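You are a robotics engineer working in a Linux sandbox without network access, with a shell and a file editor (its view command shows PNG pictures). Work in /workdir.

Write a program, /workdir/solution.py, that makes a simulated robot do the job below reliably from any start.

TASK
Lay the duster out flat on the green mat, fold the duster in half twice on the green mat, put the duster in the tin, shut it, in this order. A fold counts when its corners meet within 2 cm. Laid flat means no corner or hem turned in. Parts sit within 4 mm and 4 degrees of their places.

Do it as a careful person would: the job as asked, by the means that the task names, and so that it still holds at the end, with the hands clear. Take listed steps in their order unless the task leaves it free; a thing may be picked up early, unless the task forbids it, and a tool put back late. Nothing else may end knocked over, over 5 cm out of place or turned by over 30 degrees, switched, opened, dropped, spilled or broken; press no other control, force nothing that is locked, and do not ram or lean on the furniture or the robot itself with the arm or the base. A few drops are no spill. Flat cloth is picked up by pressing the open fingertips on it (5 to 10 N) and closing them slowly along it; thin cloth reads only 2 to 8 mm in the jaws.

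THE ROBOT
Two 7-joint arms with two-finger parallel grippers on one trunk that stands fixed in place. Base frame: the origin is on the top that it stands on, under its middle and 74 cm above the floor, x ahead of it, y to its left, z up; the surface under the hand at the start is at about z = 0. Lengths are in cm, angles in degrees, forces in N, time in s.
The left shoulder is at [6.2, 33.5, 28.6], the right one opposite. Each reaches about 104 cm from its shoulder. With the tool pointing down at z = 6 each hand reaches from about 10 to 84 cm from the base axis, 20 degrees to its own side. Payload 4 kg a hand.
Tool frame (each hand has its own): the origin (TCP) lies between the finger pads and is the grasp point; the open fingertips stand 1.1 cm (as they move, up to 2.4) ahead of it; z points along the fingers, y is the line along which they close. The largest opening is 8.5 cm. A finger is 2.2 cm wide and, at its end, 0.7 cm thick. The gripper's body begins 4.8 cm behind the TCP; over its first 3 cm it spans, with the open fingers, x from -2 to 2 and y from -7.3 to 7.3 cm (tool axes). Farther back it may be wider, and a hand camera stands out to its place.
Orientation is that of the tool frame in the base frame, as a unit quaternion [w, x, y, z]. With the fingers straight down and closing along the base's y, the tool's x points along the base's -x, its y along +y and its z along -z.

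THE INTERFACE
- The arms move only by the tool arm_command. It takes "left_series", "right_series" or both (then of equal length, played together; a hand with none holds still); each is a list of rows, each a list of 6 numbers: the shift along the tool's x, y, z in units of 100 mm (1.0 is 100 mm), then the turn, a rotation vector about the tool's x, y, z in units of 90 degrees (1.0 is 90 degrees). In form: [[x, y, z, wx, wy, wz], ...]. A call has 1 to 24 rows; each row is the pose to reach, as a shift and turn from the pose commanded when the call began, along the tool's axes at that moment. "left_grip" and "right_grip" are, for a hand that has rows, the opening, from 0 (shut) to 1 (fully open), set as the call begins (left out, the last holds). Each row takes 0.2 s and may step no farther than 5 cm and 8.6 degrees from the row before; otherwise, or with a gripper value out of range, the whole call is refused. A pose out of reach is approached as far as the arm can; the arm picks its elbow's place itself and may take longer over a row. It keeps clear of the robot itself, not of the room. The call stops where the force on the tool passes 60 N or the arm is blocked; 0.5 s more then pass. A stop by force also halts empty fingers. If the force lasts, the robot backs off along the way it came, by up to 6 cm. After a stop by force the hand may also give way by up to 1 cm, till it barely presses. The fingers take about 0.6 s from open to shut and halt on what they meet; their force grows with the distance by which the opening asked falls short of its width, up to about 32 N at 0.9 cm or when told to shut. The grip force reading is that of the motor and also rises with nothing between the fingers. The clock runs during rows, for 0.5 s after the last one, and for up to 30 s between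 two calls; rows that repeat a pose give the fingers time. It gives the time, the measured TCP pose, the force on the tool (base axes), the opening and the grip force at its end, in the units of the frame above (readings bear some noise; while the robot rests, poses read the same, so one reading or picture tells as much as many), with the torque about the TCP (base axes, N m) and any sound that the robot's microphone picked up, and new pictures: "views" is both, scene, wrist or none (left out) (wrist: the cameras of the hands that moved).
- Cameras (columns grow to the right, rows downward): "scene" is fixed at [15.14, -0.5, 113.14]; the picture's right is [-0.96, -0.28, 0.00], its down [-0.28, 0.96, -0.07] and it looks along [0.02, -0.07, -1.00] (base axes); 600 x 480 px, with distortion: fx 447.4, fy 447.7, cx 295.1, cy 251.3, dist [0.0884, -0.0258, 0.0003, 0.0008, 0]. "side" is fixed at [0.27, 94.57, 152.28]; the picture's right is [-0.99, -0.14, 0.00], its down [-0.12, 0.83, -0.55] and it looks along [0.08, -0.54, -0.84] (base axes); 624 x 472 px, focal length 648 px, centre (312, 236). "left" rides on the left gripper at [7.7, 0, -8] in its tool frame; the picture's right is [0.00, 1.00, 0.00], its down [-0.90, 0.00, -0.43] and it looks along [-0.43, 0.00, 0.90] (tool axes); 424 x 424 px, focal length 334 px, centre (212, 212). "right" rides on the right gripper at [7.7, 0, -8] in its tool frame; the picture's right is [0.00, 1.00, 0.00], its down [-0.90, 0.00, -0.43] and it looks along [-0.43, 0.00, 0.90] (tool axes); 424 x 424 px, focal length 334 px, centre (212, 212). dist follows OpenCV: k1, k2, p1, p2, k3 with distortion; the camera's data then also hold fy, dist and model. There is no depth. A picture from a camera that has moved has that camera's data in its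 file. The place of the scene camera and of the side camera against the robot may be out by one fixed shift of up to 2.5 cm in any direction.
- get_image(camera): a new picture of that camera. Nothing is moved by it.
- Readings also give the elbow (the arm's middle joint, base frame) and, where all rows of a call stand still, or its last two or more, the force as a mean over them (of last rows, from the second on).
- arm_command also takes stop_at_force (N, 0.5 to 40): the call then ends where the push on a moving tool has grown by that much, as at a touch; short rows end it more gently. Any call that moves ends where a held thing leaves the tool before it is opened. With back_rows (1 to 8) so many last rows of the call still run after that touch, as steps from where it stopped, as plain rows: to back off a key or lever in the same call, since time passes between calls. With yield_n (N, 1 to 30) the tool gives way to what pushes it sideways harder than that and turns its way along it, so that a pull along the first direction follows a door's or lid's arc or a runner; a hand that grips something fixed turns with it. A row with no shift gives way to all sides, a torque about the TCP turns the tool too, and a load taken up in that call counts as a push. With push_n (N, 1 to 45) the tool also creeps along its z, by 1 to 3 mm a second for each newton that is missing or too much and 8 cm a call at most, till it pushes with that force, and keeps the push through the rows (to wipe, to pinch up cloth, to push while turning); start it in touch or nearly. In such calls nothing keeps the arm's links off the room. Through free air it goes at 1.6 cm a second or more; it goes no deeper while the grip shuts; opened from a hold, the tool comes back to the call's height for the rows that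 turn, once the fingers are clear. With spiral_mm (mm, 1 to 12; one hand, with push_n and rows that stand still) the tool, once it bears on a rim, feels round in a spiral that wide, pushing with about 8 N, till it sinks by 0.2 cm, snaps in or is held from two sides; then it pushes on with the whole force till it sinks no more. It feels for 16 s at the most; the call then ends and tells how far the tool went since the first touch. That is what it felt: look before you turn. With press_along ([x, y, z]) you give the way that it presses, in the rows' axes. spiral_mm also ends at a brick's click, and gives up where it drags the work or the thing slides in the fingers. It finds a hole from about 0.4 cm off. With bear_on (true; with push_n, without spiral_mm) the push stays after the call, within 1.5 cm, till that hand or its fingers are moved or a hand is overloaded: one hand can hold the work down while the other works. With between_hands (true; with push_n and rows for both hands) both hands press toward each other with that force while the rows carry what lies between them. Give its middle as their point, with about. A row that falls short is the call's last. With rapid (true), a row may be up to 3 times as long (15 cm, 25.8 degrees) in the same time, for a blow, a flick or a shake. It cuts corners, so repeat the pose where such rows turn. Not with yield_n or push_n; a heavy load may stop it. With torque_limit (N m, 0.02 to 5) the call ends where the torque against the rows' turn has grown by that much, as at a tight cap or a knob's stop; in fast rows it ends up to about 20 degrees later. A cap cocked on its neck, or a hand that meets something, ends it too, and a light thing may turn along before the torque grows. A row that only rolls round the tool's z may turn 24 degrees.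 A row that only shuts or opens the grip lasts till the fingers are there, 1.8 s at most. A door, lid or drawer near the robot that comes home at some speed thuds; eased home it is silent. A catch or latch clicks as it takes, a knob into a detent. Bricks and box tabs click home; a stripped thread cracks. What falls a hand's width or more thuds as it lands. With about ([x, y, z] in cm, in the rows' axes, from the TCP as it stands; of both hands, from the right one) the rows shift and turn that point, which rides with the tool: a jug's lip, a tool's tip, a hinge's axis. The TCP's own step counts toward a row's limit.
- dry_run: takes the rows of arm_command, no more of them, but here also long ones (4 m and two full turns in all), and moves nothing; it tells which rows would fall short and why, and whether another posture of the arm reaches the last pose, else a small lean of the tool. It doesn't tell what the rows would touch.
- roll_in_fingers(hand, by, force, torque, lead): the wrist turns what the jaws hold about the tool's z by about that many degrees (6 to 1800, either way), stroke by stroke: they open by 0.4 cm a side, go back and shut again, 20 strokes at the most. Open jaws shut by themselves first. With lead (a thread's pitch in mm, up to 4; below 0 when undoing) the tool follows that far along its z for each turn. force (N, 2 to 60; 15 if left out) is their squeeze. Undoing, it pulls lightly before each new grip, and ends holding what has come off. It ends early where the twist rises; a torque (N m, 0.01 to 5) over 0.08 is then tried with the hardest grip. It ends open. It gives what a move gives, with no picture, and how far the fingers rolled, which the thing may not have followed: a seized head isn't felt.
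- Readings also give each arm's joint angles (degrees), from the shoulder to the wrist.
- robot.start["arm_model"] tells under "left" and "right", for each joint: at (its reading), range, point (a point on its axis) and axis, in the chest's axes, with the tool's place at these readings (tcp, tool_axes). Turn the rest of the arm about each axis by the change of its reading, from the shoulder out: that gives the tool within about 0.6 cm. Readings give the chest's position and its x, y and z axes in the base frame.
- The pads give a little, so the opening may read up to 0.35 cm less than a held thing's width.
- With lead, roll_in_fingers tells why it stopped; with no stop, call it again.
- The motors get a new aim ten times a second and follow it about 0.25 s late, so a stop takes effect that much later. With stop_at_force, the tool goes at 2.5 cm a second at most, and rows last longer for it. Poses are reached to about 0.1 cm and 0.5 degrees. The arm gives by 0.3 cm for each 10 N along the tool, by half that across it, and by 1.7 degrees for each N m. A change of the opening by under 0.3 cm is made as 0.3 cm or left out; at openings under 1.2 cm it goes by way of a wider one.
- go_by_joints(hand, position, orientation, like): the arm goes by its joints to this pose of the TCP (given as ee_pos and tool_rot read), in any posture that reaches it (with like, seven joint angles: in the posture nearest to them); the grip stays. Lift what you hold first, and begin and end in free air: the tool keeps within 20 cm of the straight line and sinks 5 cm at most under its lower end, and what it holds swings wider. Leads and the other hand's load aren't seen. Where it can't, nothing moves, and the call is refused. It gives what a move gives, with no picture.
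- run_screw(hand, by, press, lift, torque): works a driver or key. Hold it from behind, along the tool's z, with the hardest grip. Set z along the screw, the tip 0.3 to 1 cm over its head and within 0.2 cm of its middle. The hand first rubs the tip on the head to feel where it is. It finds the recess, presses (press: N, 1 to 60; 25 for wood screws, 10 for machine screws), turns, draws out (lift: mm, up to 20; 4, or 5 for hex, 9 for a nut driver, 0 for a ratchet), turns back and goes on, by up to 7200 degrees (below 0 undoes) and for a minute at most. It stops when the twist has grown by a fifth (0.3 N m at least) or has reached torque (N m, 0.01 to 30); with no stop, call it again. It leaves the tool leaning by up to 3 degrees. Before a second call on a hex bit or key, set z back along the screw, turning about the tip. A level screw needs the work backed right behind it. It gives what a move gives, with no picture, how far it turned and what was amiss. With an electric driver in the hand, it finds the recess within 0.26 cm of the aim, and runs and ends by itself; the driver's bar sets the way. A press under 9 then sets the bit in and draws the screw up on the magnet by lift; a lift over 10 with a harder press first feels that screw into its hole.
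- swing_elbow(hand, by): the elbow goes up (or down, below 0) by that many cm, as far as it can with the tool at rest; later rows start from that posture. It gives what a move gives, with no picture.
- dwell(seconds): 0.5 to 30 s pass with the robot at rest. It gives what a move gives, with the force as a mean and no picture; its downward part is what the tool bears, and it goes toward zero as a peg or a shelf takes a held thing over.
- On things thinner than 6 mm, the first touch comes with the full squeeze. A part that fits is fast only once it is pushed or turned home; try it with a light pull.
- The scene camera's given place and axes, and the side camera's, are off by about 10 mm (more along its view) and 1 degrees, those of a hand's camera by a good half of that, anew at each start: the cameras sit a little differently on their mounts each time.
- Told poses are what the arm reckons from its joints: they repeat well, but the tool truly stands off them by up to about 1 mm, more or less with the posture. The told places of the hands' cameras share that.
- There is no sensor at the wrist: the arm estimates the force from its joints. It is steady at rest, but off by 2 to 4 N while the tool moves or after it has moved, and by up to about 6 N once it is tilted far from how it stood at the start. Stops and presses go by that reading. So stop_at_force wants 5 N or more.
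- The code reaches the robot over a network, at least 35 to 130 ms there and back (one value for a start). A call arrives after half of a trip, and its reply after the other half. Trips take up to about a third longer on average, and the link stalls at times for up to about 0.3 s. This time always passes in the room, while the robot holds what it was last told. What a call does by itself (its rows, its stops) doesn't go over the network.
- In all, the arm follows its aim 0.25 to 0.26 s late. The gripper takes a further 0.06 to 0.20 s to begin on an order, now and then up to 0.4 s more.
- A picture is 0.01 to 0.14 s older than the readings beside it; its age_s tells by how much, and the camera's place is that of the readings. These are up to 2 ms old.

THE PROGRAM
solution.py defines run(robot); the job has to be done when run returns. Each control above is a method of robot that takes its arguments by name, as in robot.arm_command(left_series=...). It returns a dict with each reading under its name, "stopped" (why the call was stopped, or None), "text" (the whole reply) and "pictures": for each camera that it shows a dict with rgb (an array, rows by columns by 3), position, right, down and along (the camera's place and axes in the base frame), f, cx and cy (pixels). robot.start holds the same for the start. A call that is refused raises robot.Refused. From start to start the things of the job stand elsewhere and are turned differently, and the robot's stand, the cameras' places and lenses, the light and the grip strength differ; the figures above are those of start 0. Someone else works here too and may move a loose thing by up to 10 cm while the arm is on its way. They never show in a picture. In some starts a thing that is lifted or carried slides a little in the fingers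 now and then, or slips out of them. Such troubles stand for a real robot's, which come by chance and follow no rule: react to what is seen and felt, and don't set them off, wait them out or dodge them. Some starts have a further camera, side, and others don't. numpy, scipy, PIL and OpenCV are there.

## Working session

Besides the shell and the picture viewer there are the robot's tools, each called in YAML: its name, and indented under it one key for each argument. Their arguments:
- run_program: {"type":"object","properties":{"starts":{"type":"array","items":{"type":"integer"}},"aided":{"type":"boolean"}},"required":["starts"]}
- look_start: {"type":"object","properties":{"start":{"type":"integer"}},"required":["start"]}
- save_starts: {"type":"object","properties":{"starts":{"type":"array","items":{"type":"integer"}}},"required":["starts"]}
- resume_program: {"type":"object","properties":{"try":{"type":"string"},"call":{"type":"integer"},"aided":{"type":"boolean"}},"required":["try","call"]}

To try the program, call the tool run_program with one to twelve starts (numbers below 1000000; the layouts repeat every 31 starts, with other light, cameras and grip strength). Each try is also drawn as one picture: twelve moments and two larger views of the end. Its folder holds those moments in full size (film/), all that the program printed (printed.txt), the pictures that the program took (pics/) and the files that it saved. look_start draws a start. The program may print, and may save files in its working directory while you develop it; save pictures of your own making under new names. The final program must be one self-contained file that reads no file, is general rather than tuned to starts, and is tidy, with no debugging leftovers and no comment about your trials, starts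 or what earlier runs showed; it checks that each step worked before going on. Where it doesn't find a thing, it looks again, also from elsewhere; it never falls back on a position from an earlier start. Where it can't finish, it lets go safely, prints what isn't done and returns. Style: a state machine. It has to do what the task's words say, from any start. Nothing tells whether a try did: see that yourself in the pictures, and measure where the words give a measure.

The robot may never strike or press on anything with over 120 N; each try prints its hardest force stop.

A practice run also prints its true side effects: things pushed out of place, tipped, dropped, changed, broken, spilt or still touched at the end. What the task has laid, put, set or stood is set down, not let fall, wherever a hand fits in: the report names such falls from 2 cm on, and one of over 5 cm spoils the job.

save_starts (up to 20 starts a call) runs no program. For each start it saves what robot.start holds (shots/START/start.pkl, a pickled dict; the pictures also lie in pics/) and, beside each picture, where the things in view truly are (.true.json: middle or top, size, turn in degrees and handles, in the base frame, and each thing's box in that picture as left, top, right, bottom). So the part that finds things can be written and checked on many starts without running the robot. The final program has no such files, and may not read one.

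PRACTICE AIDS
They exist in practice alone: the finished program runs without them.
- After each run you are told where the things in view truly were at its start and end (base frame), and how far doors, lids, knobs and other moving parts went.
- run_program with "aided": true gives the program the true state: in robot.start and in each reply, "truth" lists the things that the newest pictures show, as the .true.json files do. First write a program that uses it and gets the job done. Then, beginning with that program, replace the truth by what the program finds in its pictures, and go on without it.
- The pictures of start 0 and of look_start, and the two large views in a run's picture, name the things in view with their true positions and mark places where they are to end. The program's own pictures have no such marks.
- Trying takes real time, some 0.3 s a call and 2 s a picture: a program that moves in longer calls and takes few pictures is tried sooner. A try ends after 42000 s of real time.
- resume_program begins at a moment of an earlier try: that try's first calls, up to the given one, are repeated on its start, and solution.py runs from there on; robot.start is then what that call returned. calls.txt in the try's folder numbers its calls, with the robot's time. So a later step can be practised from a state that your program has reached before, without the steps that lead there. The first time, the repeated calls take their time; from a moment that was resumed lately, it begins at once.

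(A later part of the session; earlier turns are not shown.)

```bash
cd /workdir && cat dev/tin.py dev/scene.py dev/cloth.py dev/eyes.py
```

```text
# ---------------------------------------------------------------- the tin

# Distance before the end, height and lean of the hand while it draws the hanging packet in over the tin's rim.
STOW_PATH = ((14.5, 17, 0), (14, 11.5, 0), (8, 9, 0), (3, 5.5, -6), (0, 3, -14), (0, 1.6, -16))
KNOB_GRIP = 1.7
SEATED = 4.3


def free_place(tin, home, lid, zones):
    """The place nearest to home where the tin is out of some zones, and how much better it is than its own."""
    def overlap(box, other):
        return max(1 - min(other.outside(box.rim()).min(), box.outside(other.corners()).min()), 0)

    def cost(box):
        between = Rect((box.centre + tin.centre) / 2, (box.yaw + tin.yaw) / 2, TIN_SIDE)
        return (dist(box.centre, home.centre) + abs(box.yaw - yaw) / 6
                + 12 * sum(overlap(box, zone) for zone in zones)
                + 200 * (sum(overlap(box, solid) for solid in (lid, *ROOM[:2])) + overlap(between, lid)))

    yaw = nearest(home.yaw, tin.yaw, 90)
    shifts = product(range(-6, 25, 2), range(-26, 9, 2), (0, nearest(zones[0].yaw - yaw, 0, 90)))
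    best = min((Rect(home.centre + [x, y], yaw + turn, TIN_SIDE, TIN_HEIGHT) for x, y, turn in shifts), key=cost)
    return best, cost(tin) - cost(best)


def move_tin(arms, scene, goal):
    """Takes the tin by a wall and sets it down at goal."""
    hand, tin = "right", scene.tin
    turn, reach = goal.yaw - tin.yaw, (TIN_SIDE - TIN_WALL) / 2
    out = tin.yaw + np.repeat([0, 90, 180, 270], 2)
    poses = unwound(hand, [pose(tin.centre + reach * unit(a), 2.2, a + side) for a, side in zip(out, [90, -90] * 4)])
    ends = np.array([turned(p, goal.centre + reach * unit(a + turn), turn) for a, p in zip(out, poses)])
    room = np.minimum(room_for(hand, poses, ROOM), room_for(hand, ends, ROOM))
    best = (np.minimum(room, 5) - abs(poses[:, 3] - arms.where(hand)[3]) / 200).argmax()
    p, end = poses[best], ends[best]
    arms.travel(hand, p + 5 * UP, grip={hand: 3.6})
    if arms.move({hand: p}, step=1.0, stop_at_force=8):
        arms.hold([hand], 2, grip={hand: 0})
    if arms.holds(hand):
        arms.move({hand: [p + 1.2 * UP, end + 1.2 * UP]}, step=1.5, turn=5)
        arms.touch(hand, arms.where(hand) - 1.6 * UP, 6)
        tin.centre, tin.yaw = goal.centre + (arms.where(hand) - end)[:2], goal.yaw
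    arms.hold([hand], 2, grip={hand: 3.0})
    arms.move({hand: arms.where(hand) + 9 * UP})


def stow_packet(hands, outline, packet):
    """Lifts the folded duster by the middle of its open end and draws it into the tin."""
    scene, arms, tin = hands.scene, hands.arms, hands.scene.tin
    tip, plans = Tip(outline.rim_toward(packet.centre, packet.yaw), packet.yaw + 180, 0), []
    gathered = AT_PACKET.depth + AT_PACKET.opening / 2
    last = FOLDED / 2 - gathered + 0.7
    for way in nearest(tin.yaw + np.arange(0, 360, 90), packet.yaw):
        end = tin.centre + last * unit(way)
        hand, p, cost = hands.nearer_hand(tip, AT_PACKET, [(end, way - packet.yaw)], "right")
        route = [pose(end - before * unit(way), z, p[3] + way - packet.yaw, lean, way) for before, z, lean in STOW_PATH]
        plans.append((cost + ((way - packet.yaw) / 120)**2 + max(3 - room_for(hand, route, ROOM).min(), 0), way, hand, p))
    _, way, hand, p = min(plans, key=lambda plan: plan[0])
    scene.park(OTHER[hand])
    hands.take(hand, p, tip, AT_PACKET, outline)
    p = arms.where(hand)
    hands.carry({hand: [pose(p[:2] + back * unit(tip.inward), z, p[3]) for back, z in ((1, 5), (3, 11), (3, 19))]})
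    scene.mind(scene.lid)
    scene.duster = tin.centre
    for _ in range(3):
        way, aim = nearest(tin.yaw, way, 90), tin.centre
        hands.carry({hand: pose(aim - 4 * unit(way), 19, p[3] + way - packet.yaw)})
        if scene.follow(tin, [hands.eyes.snap(hand)]) > 0.2 and dist(tin.centre, aim) < 2:
            break
    way = nearest(tin.yaw, way, 90)
    end, yaw = tin.centre + last * unit(way), p[3] + way - packet.yaw
    route = [pose(end - before * unit(way), z, yaw, lean, way) for before, z, lean in STOW_PATH]
    hands.carry({hand: route[:2]})
    hands.carry({hand: route[2:]}, step=1.2, stop_at_force=12)
    arms.move({hand: [arms.where(hand) + pose(1.2 * unit(way), 0.3, 0)] * 3}, grip={hand: arms.width(hand) + 2.4})
    hands.lift(hand)
    scene.mind(tin, scene.lid)


def lies_in_tin(sight, tin):
    """Whether the duster is seen inside the tin, with nothing of it on or over the rim."""
    chart = Chart([sight], "yellow", tin.centre, 16, 0.15, z=TIN_HEIGHT, blue_hides=False)
    depth = tin.outside(chart.xy[chart.mask])
    inside, over = ((depth < -TIN_WALL).sum() * chart.cell**2, (depth > -TIN_WALL / 2).sum() * chart.cell**2)
    return inside > 80 and over < 0.6


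def put_lid_on(arms, scene):
    """Takes the lid by its knob and presses it onto the tin; True if it went home."""
    tin, lid = scene.tin, scene.lid
    turn = nearest(tin.yaw - lid.yaw, 0, 90)
    yaws, leans = np.array(list(product(range(0, 360, 15), range(-20, 21, 5)))).T
    heights = lid.top - LID_HEIGHT + KNOB_GRIP + 1.1 * np.sin(np.radians(abs(leans)))
    plans = []
    for hand in HANDS:
        poses = unwound(hand, [pose(lid.centre, z, yaw, lean, yaw) for z, yaw, lean in zip(heights, yaws, leans)])
        ends = np.array([turned(p, tin.centre, turn) for p in poses]) + SEATED * UP
        room = np.min([room_for(hand, q, ROOM) for q in (poses, (poses + ends) / 2, ends)], axis=0)
        cost = (2 * np.maximum(2 - room, 0)**2 + (leans / 10)**2 + 3 * (hand == "left")
                + abs(poses[:, 3] - arms.where(hand)[3]) / 200)
        plans.append((cost.min(), hand, poses[cost.argmin()]))
    _, hand, p = min(plans, key=lambda plan: plan[0])
    scene.park(OTHER[hand])
    arms.travel(hand, p + 4 * UP, grip={hand: 5.0})
    if not arms.touch(hand, p, 6):
        arms.hold([hand], 2, grip={hand: 0})
    home = False
    if arms.holds(hand) and arms.width(hand) > 2:
        p = arms.where(hand)
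        seat = turned(p, tin.centre, turn) + (SEATED + LID_HEIGHT - lid.top) * UP
        home = seat_lid(arms, hand, p, seat)
        lid.centre, lid.yaw, lid.top = (tin.centre, tin.yaw, SEATED + LID_HEIGHT) if home else (lid.centre, lid.yaw, lid.top)
    arms.hold([hand], 2, grip={hand: 5.0})
    arms.move({hand: arms.where(hand) + 8 * UP})
    return home


def seat_lid(arms, hand, start, seat):
    """Carries the held lid to its seat and presses it home; if it does not go in, takes it back."""
    over, lifted = seat + 1.8 * UP, start + UP * (seat[2] + 1.8 - start[2])
    carried = arms.move({hand: [lifted, over]}, step=2.5, turn=5)
    zero = np.clip(arms.force(hand)[2], -4, 4)
    if carried and arms.touch(hand, seat - 0.9 * UP, 6) and abs(arms.where(hand)[2] - seat[2]) < 0.25:
        arms.press(hand, [arms.where(hand)] * 3, zero + 10)
        return True
    if arms.holds(hand) and arms.move({hand: [arms.where(hand) + 1.5 * UP, lifted, start + UP]}, step=2.5, turn=5):
        arms.touch(hand, start - 0.9 * UP, 6)
    return False


# ---------------------------------------------------------------- the things

PARK = {"left": pose((20, 62), 26, 60), "right": pose((46, -36), 24, 0)}
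ROOM = [Rect((115, 0), 0, (100, 400), 200), Rect((0, -111), 0, (400, 100), 200), Rect((50, 92), 0, (28, 100), 32)]
SEARCH = np.array([(36, -20), (42, 4), (30, -40), (18, -14), (24, 18)], float)
TIN_SIDE, TIN_HEIGHT, TIN_WALL = 18.6, 5.0, 0.5
LID_HEIGHT = 1.5


class Scene:
    """Finds the things and keeps where they were last seen."""

    def __init__(self, arms, eyes):
        self.arms, self.eyes = arms, eyes
        self.mat = self.tin = self.lid = self.duster = None
        self.mind()

    def mind(self, *boxes):
        """Sets which boxes the arms keep clear of, besides the room."""
        self.arms.boxes = ROOM + list(boxes)

    def park(self, hand):
        if dist(self.arms.where(hand)[:3], PARK[hand][:3]) > 2:
            self.arms.travel(hand, unwound(hand, PARK[hand]))

    def overview(self, colour, least):
        """A colour's largest patch on the work top, from the fixed camera, if need be with the arms aside."""
        for aside in ((), HANDS):
            for hand in aside:
                self.park(hand)
            chart = Chart([self.eyes.snap("scene")], colour, (25, -10), 48, 0.5).keep_largest(2.0)
            if chart.area > least:
                return chart
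        return None

    def find_mat(self):
        """Finds the mat, and by it how the hand cameras sit on their mounts."""
        seen = self.overview("green", 700)
        if seen is None:
            raise Trouble("the mat is not in sight")
        rough = bounding(seen.rim, 0.2)
        corner = max(rough.corners(), key=lambda c: c[0] - c[1])
        near = corner + (rough.centre - corner) * 0.35
        views = {"left": ((near, 32, 8, -140), (near, 26, 8, 50), (rough.centre, 56, 18, -40)),
                 "right": ((rough.centre, 56, 18, 70), (near, 26, 8, -30), (near, 32, 8, 170))}
        sights = []
        for hand, places in views.items():
            self.park(OTHER[hand])
            sights += [(hand, self.eyes.look(hand, *place)) for place in places]
        wide = Chart([sights[2][1], sights[3][1]], "green", rough.centre, 35, 0.4).keep_largest(1.5)
        if wide.area < 700:
            raise Trouble("the mat is not in sight")
        mat, fixes = calibrate(sights, bounding(wide.rim, 0.2))
        self.mat = mat.facing(0)
        self.eyes.fixes.update(fixes)

    def find_boxes(self):
        """Finds the tin and its lid, from as many places as that takes."""
        self.park("left")
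        sights = []
        for place in SEARCH:
            sights.append(self.eyes.look("right", place, 62, 20))
            found = {knob: square for square, knob in find_squares(sights, TIN_SIDE, (30, -15), 45, 0.45)}
            if len(found) == 2:
                self.tin, self.lid = fit_box(sights, found[False], TIN_HEIGHT)[0], fit_box(sights, found[True], LID_HEIGHT)[0]
                return self.mind(self.tin, self.lid)
        raise Trouble("the tin and its lid are not both in sight")

    def measure(self, box):
        """Looks closely at a box that was seen before, and follows it if it has been moved."""
        self.park("left")
        for turn in (None, None, 120):
            sight = self.eyes.look("right", box.centre, 32 + box.top, 12, turn and self.arms.where("right")[3] + turn)
            before = box.centre
            if self.follow(box, [sight]) > 0.6 and dist(box.centre, before) < 4:
                return sight
        self.tin = self.lid = None
        raise Trouble("the tin or its lid is not where it was")

    @staticmethod
    def follow(box, sights):
        """Fits a box's place to sights; gives the share of its outline that they bear out."""
        guesses = [box] + [square for square, _ in find_squares(sights, TIN_SIDE, box.centre, 13, 0.15)[:1]]
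        fit, share = max((fit_box(sights, guess, box.top) for guess in guesses), key=lambda f: f[1])
        if share > 0.25:
            box.centre, box.yaw = fit.centre, nearest(fit.yaw, box.yaw, 90)
        return share

    def find_duster(self):
        """The duster's outline, from as many places as it takes to see nearly all of it."""
        if self.duster is None:
            seen = self.overview("yellow", 40)
            self.duster = SEARCH[0] if seen is None else seen.rim.mean(0)
        hand = "left" if self.duster[1] < -8 and self.duster[0] < 25 else "right"
        self.park(OTHER[hand])
        sights, places = [], list(SEARCH)
        while len(sights) < 3 and places:
            yaw = self.arms.where(hand)[3] + 110 if sights else None
            sights.append(self.eyes.look(hand, self.duster, 48, 16, yaw))
            outline = Outline(sights, self.duster, 30)
            if outline.area < 60:
                sights, self.duster = [], places.pop(0)
                continue
            self.duster = outline.centre
            if outline.open.mean() > 0.95:
                break
        if not sights:
            self.duster = None
            raise Trouble("the duster is not in sight")
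        return outline

    def support(self, xy):
        """The height of what cloth lies on at a place."""
        return self.lid.top if self.lid.outside(xy) < 1 else 0.0


# ---------------------------------------------------------------- the duster's outline

SIDE = 27.8
DIAGONAL = 39.1
RIM_STEP = 0.1


class Tip:
    """A point of the outline that juts out; quality tells how much it looks like a plain corner."""

    def __init__(self, place, inward, quality):
        self.place, self.inward, self.quality = place, inward, quality


def line_through(points):
    """Middle of points and their direction, from the first to the last."""
    middle = points.mean(0)
    along = np.linalg.svd(points - middle, full_matrices=False)[2][0]
    return middle, along * np.sign(along @ (points[-1] - points[0]))


def cross(a, b):
    return a[..., 0] * b[..., 1] - a[..., 1] * b[..., 0]


class Outline(Chart):
    """The duster as seen from above: its rim, anticlockwise in even steps, and its tips."""

    def __init__(self, sights, centre, reach, z=0.3):
        super().__init__(sights, "yellow", centre, reach, RIM_STEP, z)
        self.keep_largest(RIM_STEP)
        self.tips, self.open = [], np.zeros(len(self.rim), bool)
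        if self.area > 4:
            rim = gaussian_filter1d(self.rim[::-1], 1.5, axis=0, mode="wrap")
            walked = np.r_[0, np.linalg.norm(np.diff(rim, axis=0), axis=1).cumsum()]
            self.rim = np.c_[tuple(np.interp(np.arange(0, walked[-1], RIM_STEP), walked, c) for c in rim.T)]
            self.open = self.read(cv2.erode(np.uint8(self.seen | self.mask), self.disc(0.4), borderValue=0), self.rim) > 0
            self.centre = self.xy[self.mask].mean(0)
            self.find_tips()

    def stretch(self, first, last):
        return np.arange(first, last) % len(self.rim)

    def find_tips(self):
        before, after = self.rim - np.roll(self.rim, 12, 0), np.roll(self.rim, -12, 0) - self.rim
        turn = np.degrees(np.arctan2(cross(before, after), (before * after).sum(1)))
        for i in np.flatnonzero((turn > 32) & (turn == maximum_filter1d(turn, 25, mode="wrap"))):
            if not self.open[self.stretch(i - 20, i + 20)].all():
                continue
            (a, to_tip), (b, away) = (line_through(self.rim[self.stretch(i + k, i + k + 17)]) for k in (-21, 5))
            angle = 180 - np.degrees(np.arctan2(cross(to_tip, away), to_tip @ away))
            apex = a + to_tip * cross(b - a, away) / max(cross(to_tip, away), 0.2)
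            blunt = np.linalg.norm(self.rim[self.stretch(i - 5, i + 6)] - apex, axis=1).min()
            quality = np.exp(-((angle - 88) / 26)**2 - (max(blunt - 0.2, 0) / 0.3)**2)
            self.tips.append(Tip(apex if blunt < 0.4 else self.rim[i], heading(away - to_tip), quality))

    def fit(self, size):
        """The rectangle of a size whose sides follow most of the outline without cutting through it."""
        rim, half = self.rim[self.open | (self.open.sum() < 30)][::3], np.asarray(size) / 2
        tries = []
        for yaw in range(0, 180, 2):
            axes = np.array([unit(yaw), unit(yaw + 90)])
            along = self.rim @ axes.T
            tries += [Rect(np.array(c) @ axes, yaw, size) for c in product(*zip(along.min(0) + half, along.max(0) - half))]
        gaps = np.array([rect.outside(rim) for rect in tries])
        best = tries[(np.exp(-(gaps / 0.5)**2) - 2 * (gaps > 0.8)).sum(1).argmax()]
        v = least_squares(lambda v: Rect(v[:2], v[2], size).outside(rim), np.r_[best.centre, best.yaw],
                          loss="cauchy", f_scale=0.3, max_nfev=20).x
        return Rect(v[:2], v[2], size)

    def tip_near(self, place, within):
        """The most corner-like tip near a place, if there is one."""
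        return max((t for t in self.tips if dist(t.place, place) < within), key=lambda t: t.quality, default=None)

    def corner_tips(self, rect):
        """The tips at a rectangle's corners; where none is seen, the corner or the outline's nearest point stands in."""
        tips = []
        for k, corner in enumerate(rect.corners()):
            tip, gaps = self.tip_near(corner, 3.5), np.linalg.norm(self.rim - corner, axis=1)
            place = tip.place if tip else self.rim[gaps.argmin()] if self.open[gaps.argmin()] else corner
            tips.append(Tip(place, rect.yaw + 225 + 90 * k, tip.quality + 0.01 if tip else 0))
        return tips

    def share(self, rect):
        """The duster's area against a rectangle's, counting what is hidden of the rectangle as covered."""
        hidden = ~self.seen & ~self.mask & (rect.outside(self.xy) < 0)
        return (self.area + hidden.sum() * self.cell**2) / rect.size.prod()

    def farthest(self, direction):
        """The point of the outline that lies farthest in a direction."""
        place = self.rim[(self.rim @ unit(direction)).argmax()]
        return Tip(place, heading(self.centre - place), 0)

    def rim_toward(self, place, direction):
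        """Where a line from a place inside the outline leaves it."""
        offsets = self.rim - place
        return self.rim[(offsets @ unit(direction) / np.linalg.norm(offsets, axis=1)).argmax()]

    def misfit(self, rect):
        """How far (cm) the outline falls short of a rectangle at the most, and how far it juts out of it."""
        gaps = rect.outside(self.rim[self.open])
        return -gaps.min(initial=0), gaps.max(initial=0)

    def flaws(self, tips):
        """By how much (cm) the diagonals between four tips fall short, and the outline bulges beyond them."""
        corners = np.array([tip.place for tip in tips])
        sides = np.roll(corners, -1, 0) - corners
        beyond = cross(self.rim[self.open][:, None] - corners, sides) / np.maximum(np.linalg.norm(sides, axis=1), 1)
        return DIAGONAL - np.linalg.norm(corners[:2] - corners[2:], axis=1).min(), beyond.max(initial=0)

    def differs(self, earlier):
        """Whether this outline, as far as it is seen, is not where an earlier one was."""
        rims = [self.rim[self.open][::5], earlier.rim[earlier.open][::5]]
        rims[1] = rims[1][self.read(cv2.erode(np.uint8(self.seen), self.disc(1.0)), rims[1]) > 0]
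        rims[0] = rims[0][earlier.read(cv2.erode(np.uint8(earlier.seen), self.disc(1.0)), rims[0]) > 0]
        if not len(self.rim):
            return True
        gaps = np.hstack([np.linalg.norm(a[:, None] - b[::3], axis=-1).min(1) for a, b in zip(rims, (earlier.rim, self.rim))])
        return len(gaps) > 0 and np.mean(gaps > 1.5) > 0.35


# ---------------------------------------------------------------- looking

class Eyes:
    """Takes pictures, from wherever a thing can be seen best."""

    def __init__(self, robot, arms):
        self.robot, self.arms = robot, arms
        self.gains = {name: white_gains(p["rgb"]) for name, p in robot.start["pictures"].items()}
        self.fixes = {name: np.zeros(6) for name in self.gains}

    def hiding(self, but=None):
        """Balls round the robot's parts, except for one hand."""
        parts = [FIXED_BALLS]
        for hand in HANDS:
            centres, radii = self.arms.balls(hand)
            first = len(HAND_BALLS) if hand == but else 0
            parts.append((centres[0, first:], radii[first:]))
        return np.vstack([c for c, _ in parts]), np.hstack([r for _, r in parts])

    def snap(self, camera, close=False):
        if camera in HANDS:
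            self.arms.hold([camera], 1, views="wrist")
            picture, opening = self.arms.reading["pictures"][camera], self.arms.width(camera)
        else:
            picture, opening = self.robot.get_image(camera=camera)["pictures"][camera], None
        return Sight(picture, self.gains[camera], self.fixes[camera], ((), ()) if close else self.hiding(camera), opening)

    def viewpoint(self, hand, xy, height, reach, yaw=None):
        """The pose from which a hand's camera best sees a round place on the table."""
        poses = np.array([pose((0, 0), 0, y, lean, y) for y in range(0, 360, 15) for lean in (-32, -20, -8, 4, 16)])
        tcp, rot = frames(poses)
        eye, aim = tcp + rot @ CAMERA_PLACE, rot @ CAMERA_AIM
        wanted = np.r_[xy[:2], 0] + aim * height / aim[:, 2:]
        poses[:, :3] = wanted - eye
        poses = unwound(hand, poses)
        ring = np.array([np.r_[xy[:2] + reach * unit(a), 0] for a in range(0, 360, 30)])
        other = self.arms.balls(OTHER[hand])
        centres, radii = np.vstack([FIXED_BALLS[0], other[0][0]]), np.r_[FIXED_BALLS[1], other[1]]
        hidden = [np.mean([(rod_distance(centres, e, p) < radii).any() for p in ring]) for e in wanted]
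        here = self.arms.where(hand)
        turn = abs(poses[:, 3] - here[3]) / 150 if yaw is None else abs(nearest(poses[:, 3], yaw) - yaw) / 30
        cost = (2 * np.maximum(SAFE_GAP + 1 - room_for(hand, poses, self.arms.boxes, other), 0) + turn
                + 3 * np.array(hidden) + np.degrees(np.arccos(-aim[:, 2])) / 20
                + np.maximum(abs(posture(hand, poses)[0][:, 6]) - 130, 0) / 10)
        return poses[cost.argmin()]

    def look(self, hand, xy, height, reach=10.0, yaw=None):
        self.arms.travel(hand, self.viewpoint(hand, xy, height, reach, yaw), grip={hand: FULL_OPENING})
        return self.snap(hand)
```

```bash
cd /workdir && cat t18.py && python3 t18.py 031 | cut -c1-260; python3 t18.py 030 | cut -c1-260
```

```text
import sys,glob,re,ast,numpy as np,itertools
for d in sorted(glob.glob(f'runs/{sys.argv[1]}_start*'),key=lambda s:int(s.split('start')[-1])):
    L=open(d+'/log.txt').read().split('\n'); out=[]; T=None; st=None; pend=False
    for l in L:
        if l.startswith('STATE'): st=l.split()[1]; n=l.split()[4]; pend=True
        if l.startswith('    T'):
            T=np.array(ast.literal_eval(l[6:l.index(' top')])); op=float(l.split('open ')[1].split()[0]); top=float(l.split('top ')[1].split()[0])
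            if pend and st in('fold_twice','check_folds','check_tin'):
                pend=False
                D=np.linalg.norm(T[:,None]-T,axis=-1)
                if st=='fold_twice': 
                    s=np.sort(D[np.triu_indices(4,1)])[:2]; out.append(f'f1@{n} {s.round(1)}')
                else: out.append(f'{st}@{n} max{D.max():.1f} xy{np.linalg.norm((T[:,None]-T)[...,:2],axis=-1).max():.1f} z{T[:,2].tolist()} top{top}')
        if l.startswith('STATE fold_once'): out.append(f'flat@{n} {op} z{T[:,2].tolist()}')
        if l.startswith('== tilt_onto'): out.append('   tilt '+l.split('->')[1])
        if l.startswith(('>> S','>> V')) : out.append(l[3:])
        if l.startswith('== pinch') and st in('fold_twice','stow'): out.append('   pinch '+l.split('->')[1]+' w'+w)
        if re.match(r'    [lr] \[',l): w=l.split(' w ')[1].split()[0]
        if l.startswith('PRINT') and 'ENOUGH' not in l: out.append(l)
    print(d); print('  '+'\n  '.join(out))
runs/031_start7
  flat@104 0.99 z[0.3, 1.8, 1.4, 0.3]
  f1@131 [1.2 1.6]
     pinch  True w0.51
  check_folds@154 max1.7 xy1.5 z[0.8, 1.8, 1.1, 1.2] top2.9
  S-90
     pinch  True w0.23
     pinch  True w0.23
     pinch  True w0.23
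  check_tin@223 max18.1 xy18.1 z[0.3, 0.1, 0.5, 0.6] top5.9
  PRINT spread: the left hand does not get through
runs/031_start9
  PRINT spread: there is no room for the arms
  PRINT spread: there is no room for the arms
  PRINT spread: there is no room for the arms
  PRINT spread: there is no room for the arms
  PRINT spread: there is no room for the arms
  PRINT spread: there is no room for the arms
runs/031_start10
  flat@242 0.97 z[0.6, 1.9, 1.4, 0.3]
  f1@269 [2.6 3.3]
     pinch  True w0.44
  check_folds@291 max2.8 xy2.8 z[0.3, 1.7, 1.3, 1.7] top3.3
  S90
     pinch  True w0.21
     pinch  True w0.21
     pinch  True w0.21
  check_tin@361 max13.5 xy13.5 z[0.5, 0.5, 0.5, 0.7] top7.0
runs/031_start11
  flat@254 0.96 z[0.8, 1.6, 1.3, 1.0]
  f1@281 [1.  1.9]
     pinch  True w0.36
  check_folds@304 max2.9 xy2.5 z[0.3, 2.0, 1.0, 2.4] top3.6
  S90
     pinch  True w1.0
  check_tin@343 max13.9 xy13.9 z[2.0, 1.9, 0.5, 1.0] top5.7
  check_tin@357 max13.9 xy13.9 z[2.0, 1.9, 0.5, 1.1] top5.4
runs/031_start12
  
runs/031_start13
  PRINT spread: the duster does not come into the fingers
runs/031_start16
  PRINT spread: the duster slipped out of the fingers
  flat@228 0.98 z[0.3, 0.4, 0.7, 1.6]
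  f1@256 [0.4 1.6]
     pinch  True w0.46
  check_folds@278 max2.1 xy1.1 z[0.9, 0.3, 2.1, 1.3] top2.1
  S90
     pinch  True w0.8
  check_tin@318 max6.3 xy6.3 z[0.5, 0.8, 2.5, 1.6] top3.6
runs/031_start17
  
runs/031_start18
  flat@130 0.97 z[0.3, 1.7, 1.4, 0.3]
  f1@157 [1.2 2.3]
     pinch  True w0.24
     pinch  True w0.32
     pinch  True w0.35
  check_folds@210 max2.4 xy2.0 z[0.3, 1.8, 1.7, 1.8] top3.4
  S-90
     pinch  True w0.19
     pinch  True w0.24
     pinch  True w0.19
  check_tin@289 max7.6 xy7.4 z[0.1, 1.2, 2.7, 2.8] top5.7
  PRINT spread: the duster is not where it was
  PRINT spread: the duster is not where it was
  PRINT spread: the duster is not where it was
  PRINT spread: the duster is not where it was
  PRINT spread: the duster is not where it was
  PRINT spread: the duster is not where it was
  PRINT spread: the duster is not where it was
  PRINT spread: the duster is not where it was
  PRINT spread: the duster is not where it was
  PRINT spread: the duster is not where it was
  PRINT spread: the duster is not where it was
runs/031_start20
  PRINT spread: the duster slipped out of the fingers
runs/031_start21
  flat@415 0.97 z[1.5, 0.3, 1.7, 1.1]
runs/031_start22
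  PRINT spread: the duster slipped out of the fingers
runs/030_start0
  PRINT spread: the duster does not come into the fingers
runs/030_start1
  flat@163 0.97 z[0.3, 0.3, 0.7, 1.2]
  f1@188 [0.2 1.3]
  V1
     pinch  True w0.41
     pinch  True w0.2
  check_folds@223 max6.3 xy6.1 z[0.6, 1.8, 1.2, 0.3] top3.7
     pinch  True w0.32
  check_tin@259 max3.8 xy3.4 z[0.7, 2.2, 1.5, 0.6] top3.5
runs/030_start2
  flat@179 1.0 z[1.5, 0.1, 0.6, 0.8]
  f1@204 [0.3 0.7]
  V2
     pinch  True w0.25
     pinch  False w0.0
     pinch  True w0.2
  check_folds@245 max18.2 xy18.2 z[0.3, 0.3, 1.3, 0.3] top4.5
     pinch  True w0.28
  check_tin@282 max16.1 xy16.1 z[0.5, 1.1, 1.2, 0.5] top6.1
runs/030_start3
  PRINT spread: the duster slipped out of the fingers
  flat@171 0.99 z[0.3, 0.5, 0.9, 1.5]
  f1@200 [0.5 1.4]
  V0
     pinch  True w0.2
     pinch  True w0.2
  check_folds@234 max15.0 xy15.0 z[1.6, 0.3, 0.5, 1.9] top3.5
     pinch  True w0.24
  check_tin@267 max19.6 xy19.6 z[1.6, 3.4, 1.9, 2.3] top6.1
runs/030_start4
  PRINT spread: the duster slipped out of the fingers
  flat@132 0.98 z[0.4, 0.5, 1.4, 1.2]
  PRINT fold_once: row 3 steps farther than a row can; nothing moved
runs/030_start5
  
runs/030_start6
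  flat@150 0.97 z[0.6, 0.3, 0.3, 1.9]
  f1@177 [1.9 3.2]
  V0
     pinch  True w0.23
     pinch  True w0.23
  check_folds@209 max17.8 xy17.8 z[0.3, 0.3, 0.7, 2.1] top3.6
     pinch  True w0.2
  check_tin@256 max19.0 xy18.8 z[0.5, 0.5, 3.5, 1.7] top6.8
runs/030_start8
  flat@121 0.98 z[0.3, 1.7, 1.3, 0.3]
  f1@148 [1.2 2.3]
  V2
     pinch  True w0.29
     pinch  True w0.14
  check_folds@177 max17.1 xy17.1 z[0.3, 0.3, 1.3, 1.0] top4.7
     pinch  True w0.5
  check_tin@211 max16.6 xy16.6 z[0.7, 0.6, 1.6, 1.5] top6.3
runs/030_start14
  flat@143 0.98 z[0.3, 0.3, 1.3, 1.7]
  f1@168 [1.2 2. ]
  V1
     pinch  True w0.28
     pinch  True w0.24
  check_folds@203 max4.1 xy3.7 z[0.4, 0.8, 2.1, 0.3] top4.7
     pinch  True w0.35
  check_tin@243 max6.5 xy6.5 z[0.6, 1.4, 2.1, 1.5] top4.1
  check_tin@257 max6.6 xy6.6 z[0.6, 1.4, 2.1, 1.5] top4.1
  check_tin@270 max6.6 xy6.6 z[0.6, 1.4, 2.1, 1.5] top4.1
  check_tin@284 max6.6 xy6.6 z[0.6, 1.4, 2.1, 1.5] top4.1
runs/030_start15
  PRINT spread: the duster slipped out of the fingers
runs/030_start19
  flat@104 0.98 z[0.9, 1.6, 1.4, 0.3]
  f1@129 [1.1 1.7]
  V0
     pinch  True w1.0
     pinch  True w0.2
  check_folds@159 max18.7 xy18.7 z[0.3, 0.3, 1.4, 0.3] top4.6
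     pinch  True w0.2
  check_tin@194 max18.0 xy17.8 z[0.5, 0.6, 2.4, 5.1] top5.5
runs/030_start23
  flat@167 0.97 z[0.3, 1.6, 1.4, 0.3]
  f1@192 [0.7 1.2]
  V4
     pinch  True w0.46
  check_folds@216 max1.0 xy0.8 z[1.0, 1.3, 1.4, 1.8] top2.5
     pinch  True w0.8
  check_tin@250 max3.1 xy3.0 z[0.9, 0.6, 0.7, 1.4] top4.3
```

```bash
cd /workdir && cat dev/x3.py dev/spy.py dev/fold4.py mk.sh st.py; ls runs | tail -40 | tr '\n' ' '
```

```text
import os, sys, traceback, builtins
ROBOT=None; VIEWS=not os.environ.get('V')
def startno(): return int(os.getcwd().split('start')[-1])
def note(*a): ROBOT.note(*a)
def print(*a): builtins.print(*a); note('PRINT',*a)
def fmt(v):
    if isinstance(v,Rect): return f'R({v.centre.round(2).tolist()} {v.yaw:.1f} {v.size.round(1).tolist()} t{v.top:.1f})'
    if isinstance(v,Tip): return f'Tip({v.place.round(1).tolist()} {v.inward:.0f} q{v.quality:.2f})'
    if isinstance(v,Outline): return f'Outline(a{v.area/784:.3f} open{v.open.mean() if len(v.open) else 0:.2f} {fmt(v.tips)})'
    if isinstance(v,Pair): return f'Pair(c{v.cost:.1f} along{v.along:.0f} {fmt(v.tips)} {fmt(v.poses)})'
    if isinstance(v,np.ndarray): return str(v.round(1).tolist())
    if isinstance(v,(list,tuple)): return '['+' '.join(fmt(x) for x in v)+']'
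    if isinstance(v,dict): return '{'+' '.join(f'{k}:{fmt(x)}' for k,x in v.items())+'}'
    if isinstance(v,(float,np.floating)): return f'{v:.2f}'
    if isinstance(v,(str,int,bool,np.bool_,type(None))): return str(v)
    return '.'
def watch(owner,name,before=False):
    f=globals()[name] if owner is None else getattr(owner,name)
    def g(*a,**k):
        if before: note('>>',name,fmt([x for x in a if not isinstance(x,Outline)]))
        r=f(*a,**k)
        if not before: note('==',name,fmt([x for x in a if not isinstance(x,Outline)]),'->',fmt(r))
        return r
    if owner is None: globals()[name]=g
    else: setattr(owner,name,staticmethod(g) if isinstance(owner.__dict__[name],staticmethod) else g)
_play=Arms.play
def play(self,rows,*a,**k):
    m=self.margin(rows)
    if len(m)>6 or m.min()<1: self.robot.note('  margin',m.min().round(1),'at',m.argmin(),'of',len(m),{h:np.round(r[-1]).tolist() for h,r in rows.items()})
    if m.min()<0.5 and os.environ.get('V'):
        for i in range(len(m)):
            if m[i]<0.5: builtins.print(self.robot.n+1,i,m[i].round(1),[(h[0],rows[h][i].round().astype(int).tolist(),float(clearance(h,rows[h][i],self.boxes).round(1)[0]),int(joint_margin(h,rows[h][i])[0])) for h in rows])
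    if (len(rows)==2 or LIMIT.get('look') and self.holds(next(iter(rows)))) and not a and 'views' not in k and 'push_n' not in k and VIEWS: k['views']='both'
    return _play(self,rows,*a,**k)
Arms.play=play
def dump(job,state):
    sc=job.scene
    _pk.dump(dict(state=state,gains=job.eyes.gains,fixes=job.eyes.fixes,shut=job.arms.shut,duster=sc.duster,
        rects={k:getattr(sc,k) and vars(getattr(sc,k)) for k in('mat','tin','lid')},
        home=job.tin_home and vars(job.tin_home),job={k:v for k,v in vars(job).items() if isinstance(v,(int,bool))}),open(f'state{job.robot.n:03d}.pk','wb'))
def load(job,path):
    d=_pk.load(open(path,'rb')); sc=job.scene
    job.eyes.gains,job.eyes.fixes,job.arms.shut,sc.duster=d['gains'],d['fixes'],d['shut'],d['duster']
    for k,v in d['rects'].items(): setattr(sc,k,v and Rect(**v))
    vars(job).update(d['job']); job.tin_home=d['home'] and Rect(**d['home']); sc.mind(sc.tin,sc.lid); dump(job,d['state']); return d['state']
class Enough(BaseException): pass
LIMIT=dict(t=900,real=4500)
def staged(name):
    f=getattr(Job,name)
    def g(self):
        if self.arms.reading['time']-self.robot.start['time']>LIMIT['t'] or _tm.time()-self.robot.t0>LIMIT['real']: raise Enough
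        note('STATE',name,'after call',self.robot.n,'t',self.arms.reading['time']); dump(self,name)
        if os.environ.get('V'): builtins.print('STATE',name,self.robot.n,self.arms.reading['time'])
        return f(self)
    setattr(Job,name,g)
for _n in LEFT_TO_DO: staged(_n)
for _o,_n in ((Outline,'misfit'),(Outline,'flaws'),(Outline,'differs'),(Scene,'follow'),(Scene,'find_duster'),(Spreader,'plan_lay'),(Hands,'hover'),(Arms,'pinch'),(Arms,'tilt_onto_mat'),
              (None,'free_place'),(None,'lies_in_tin'),(None,'put_lid_on'),(None,'seat_lid'),(None,'resting_place')): watch(_o,_n)
for _o,_n in ((Spreader,'drag'),(Spreader,'lay'),(Spreader,'tug'),(Spreader,'smooth'),(Spreader,'place'),(Spreader,'trail'),(Pair,'take'),(Pair,'stretch'),(Pair,'release'),(Hands,'take'),(None,'move_tin'),(Job,'let_go')): watch(_o,_n,True)
def begin(robot):
    global ROBOT
    ROBOT=Spy(robot); return Job(ROBOT)
def guarded(f,*a):
    try: f(*a)
    except Enough: print('ENOUGH')
    except Exception: print(traceback.format_exc())
def run(robot): guarded(begin(robot).run)


import pickle as _pk, time as _tm
class Spy:
    def __init__(s,r):
        s._r=r; s.start=r.start; s.Refused=r.Refused; s.n=0; s.t0=_tm.time(); s.f=open('log.txt','w'); s.truth={}; s._keep(r.start)
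    def note(s,*a): s.f.write(' '.join(map(str,a))+'\n'); s.f.flush()
    def _keep(s,r):
        for t in r.get('truth',[]) or []: s.truth[t['name']]=t if 'centre' in t else s.truth.get(t['name'],t)
        if r.get('pictures'):
            d=dict(r); d['pictures']={c:dict(p,rgb=cv2.imencode('.png',p['rgb'])[1]) for c,p in r['pictures'].items()}
            _pk.dump(d,open(f'r{s.n:03d}.pkl','wb'))
            for t in r.get('truth',[]) or []:
                if t['name'][:3]=='tin' and 'centre' in t: s.note('    B',t['name'],t['centre'],t['yaw'],t['tilt'])
                if t['name']=='duster': s.note('    T',t['own_corners'],'top',t['top_z'],'open',t['lies_open'],{k:v for k,v in t.items() if k not in('name','own_corners','top_z','lies_open','corners','box','centre')} or '')
    def __getattr__(s,name):
        def f(**k):
            s.n+=1
            try: r=getattr(s._r,name)(**k)
            except s.Refused as e: s.note(s.n,name,'REFUSED',e); raise
            o={a:b for a,b in k.items() if not a.endswith('series') and a not in('press_along','orientation','like') and b!='none'}
            s.note(s.n,name[:4],f"t={r.get('time')} real={_tm.time()-s.t0:.0f}",o,(r.get('stopped') or '')[:110], r['text'][:300] if name=='dry_run' else [l for l in r['text'].split('\n') if 'reach' in l or not l.startswith(('time','left','right','chest')) and 'stopped' not in l] or '')
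            for h in HANDS:
                if (h+'_series' in k or k.get('hand')==h) and h+'_ee_pos' in r:
                    s.note('   ',h[0],r[h+'_ee_pos'],'F',r[h+'_wrist_force'],*(('M',r[h+'_wrist_torque']) if 'push_n' in k else ()),'w',r[h+'_grip_width'],r[h+'_finger_force'],'q',[round(x) for x in r[h+'_joint angles']],'e',[round(x) for x in r[h+'_elbow']])
            s._keep(r)
            return r
        return f

STARTS=[int(s) for s in '7 9 10 11 12 13 16 17 18 20 21 22'.split()]
def idx(): return STARTS.index(startno()) if startno() in STARTS else startno()%12
LIMIT.update(t=700,real=3900)
_pl=Spreader.plan_lay
def plan_lay(self,*a):
    global AT_CORNER
    AT_CORNER=AT_CORNER._replace(aside=[.01,1.7,3.1][idx()%3]); return _pl(self,*a)
Spreader.plan_lay=plan_lay
_ft=Job.fold_twice
def fold_twice(self):
    global AT_STRIP,FLIP_FLOP
    o=[4.4,5.2][idx()//6]; LIMIT['look']=1; AT_STRIP=AT_STRIP._replace(opening=o,depth=o/2-.8); FLIP_FLOP=o+.4; return _ft(self)
Job.fold_twice=fold_twice
def check_folds(self):
    note('STATE check_folds after call',self.robot.n); dump(self,'check_folds')
    o=self.scene.find_duster(); self.folded_shape(o,FOLDED)
    return 'put_back' if o.area<260 else self.start_over()
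Job.check_folds=check_folds
def stow_corner(hands, outline, packet):
    scene, arms, tin = hands.scene, hands.arms, hands.scene.tin
    out=packet.yaw+225; tip=Tip(outline.corner_tips(packet)[2].place,out+180,0); P=Pinch(2.6,8.5,6.0); plans=[]
    PATH=((21,22,15),(20,16,20),(11,11.5,25),(4,6.5,25),(0,3,25),(0,1.8,25))
    for way in nearest(tin.yaw+np.arange(45,360,90),out):
        end=tin.centre+7*unit(way); hand,p,cost=hands.nearer_hand(tip,P,[(end,way-out)],'right')
        route=[pose(end-b*unit(way),z,p[3]+way-out,l,way) for b,z,l in PATH]
        plans.append((cost+((way-out)/120)**2+max(3-room_for(hand,route,ROOM).min(),0),way,hand,p))
    _,way,hand,p=min(plans,key=lambda x:x[0]); scene.park(OTHER[hand]); hands.take(hand,p,tip,P,outline); p=arms.where(hand)
    hands.carry({hand:[pose(p[:2]+b*unit(tip.inward),z,p[3],l,out) for b,z,l in ((1,5,5),(3,12,10),(5,23,10))]})
    scene.mind(scene.lid); scene.duster=tin.centre
    hands.carry({hand:pose(tin.centre-4*unit(way),23,p[3]+way-out)}); scene.follow(tin,[hands.eyes.snap(hand)])
    way=nearest(tin.yaw+45,way,90); end=tin.centre+7*unit(way); route=[pose(end-b*unit(way),z,p[3]+way-out,l,way) for b,z,l in PATH]
    hands.carry({hand:route[:2]}); hands.carry({hand:route[2:]},step=1.2,stop_at_force=12)
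    arms.hold([hand],3,grip={hand:arms.width(hand)+1.8}); hands.lift(hand); scene.mind(tin,scene.lid)
def stow(self):
    note('STATE stow after call',self.robot.n); dump(self,'stow')
    global AT_PACKET
    k=idx()%4; w=[8.0,6.2,6.2,0][k]; AT_PACKET=AT_PACKET._replace(opening=w,depth=w/2-.9); note('>> S%d'%k)
    o=self.scene.find_duster(); f=o.fit((FOLDED,FOLDED))
    if k==3: stow_corner(self.hands,o,f.facing(0))
    else: stow_packet(self.hands,o,f.facing([-90,-90,0][k]))
    return 'check_tin'
Job.stow=stow
def check_tin(self):
    note('STATE check_tin after call',self.robot.n); dump(self,'check_tin')
    lies_in_tin(self.scene.measure(self.scene.tin),self.scene.tin); raise Enough
Job.check_tin=check_tin
cd /workdir/dev; cat core.py sight.py cloth.py arms.py eyes.py scene.py hands.py flat.py fold.py tin.py main.py > ../final.py
if [ -n "$1" ]; then cat ../final.py spy.py x3.py $1.py > ../solution.py; else cp ../final.py ../solution.py; fi; cd ..; python3 -m py_compile solution.py
# st.py SIZE COLS run[:from-to] ...: top-down picture at each find_duster, labelled with what followed
from off import *
import pickle,os
size,cols=int(sys.argv[1]),int(sys.argv[2]); cx,cy,reach=map(float,os.environ.get('A','20,14,27').split(',')); ims=[]
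for run in sys.argv[3:]:
    lo,hi=0,9999
    if ':' in run: run,r=run.split(':'); lo,hi=map(int,r.split('-'))
    st=pickle.load(open(sorted(glob.glob(f'runs/{run}/state*.pk'))[-1],'rb')); items=[]; n=0; pics=[]; last=None
    for l in open(f'runs/{run}/log.txt'):
        m=re.match(r'(\d+) \w+ t=',l)
        if m:
            n=int(m[1])
            if "'wrist'" in l: pics.append(n)
        if l.startswith('STATE'): pics=[]
        if l.startswith('== find_duster'): last=[pics[-1],[],re.search(r'Outline\((a\S+)',l)[1]]; items.append(last)
        if last and re.match(r'>> (drag|lay|tug|\w+)|STATE (fold|check|stow|put)|PRINT',l) and l.split()[1] not in('take','trail','stretch','release','let_go','move_tin'): last[1].append(l.split()[1][:8] if l[0]!='P' else '!')
    for n,acts,area in items:
        if not lo<=n<=hi: continue
        d=ld(run,n); r=R0(); r.start=d; a=Arms(r); c=[k for k in d['pictures'] if k in HANDS][0]; p=d['pictures'][c]
        s=Sight(p,st['gains'][c],st['fixes'][c],((),()),a.width(c)); s.rgb=p['rgb']; t={t['name']:t for t in d.get('truth',[])}.get('duster')
        o=Outline([s],(cx,cy) if not t or t['centre'][1]>-8 else t['centre'][:2],reach); o.rim=o.rim[:0]
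        ims.append(draw(s,o,t and np.array(t['own_corners']),f"{run[9:]}.{n} {t and t['lies_open']} {area} {' '.join(acts)}",size))
    if os.environ.get('R'):
        while len(ims)%cols: ims.append(0*ims[0])
show(ims,cols)
032_start12 032_start13 032_start16 032_start17 032_start18 032_start20 032_start21 032_start22 032_start7 032_start9 033_start10 034_start0 034_start1 034_start10 034_start14 034_start15 034_start19 034_start2 034_start21 034_start23 034_start3 034_start4 034_start5 fake_start0 fake_start1 fake_start10 fake_start11 fake_start12 fake_start13 fake_start19 fake_start2 fake_start20 fake_start24 fake_start3 fake_start35 fake_start4 fake_start5 fake_start7 fake_start8 fake_start9 
```

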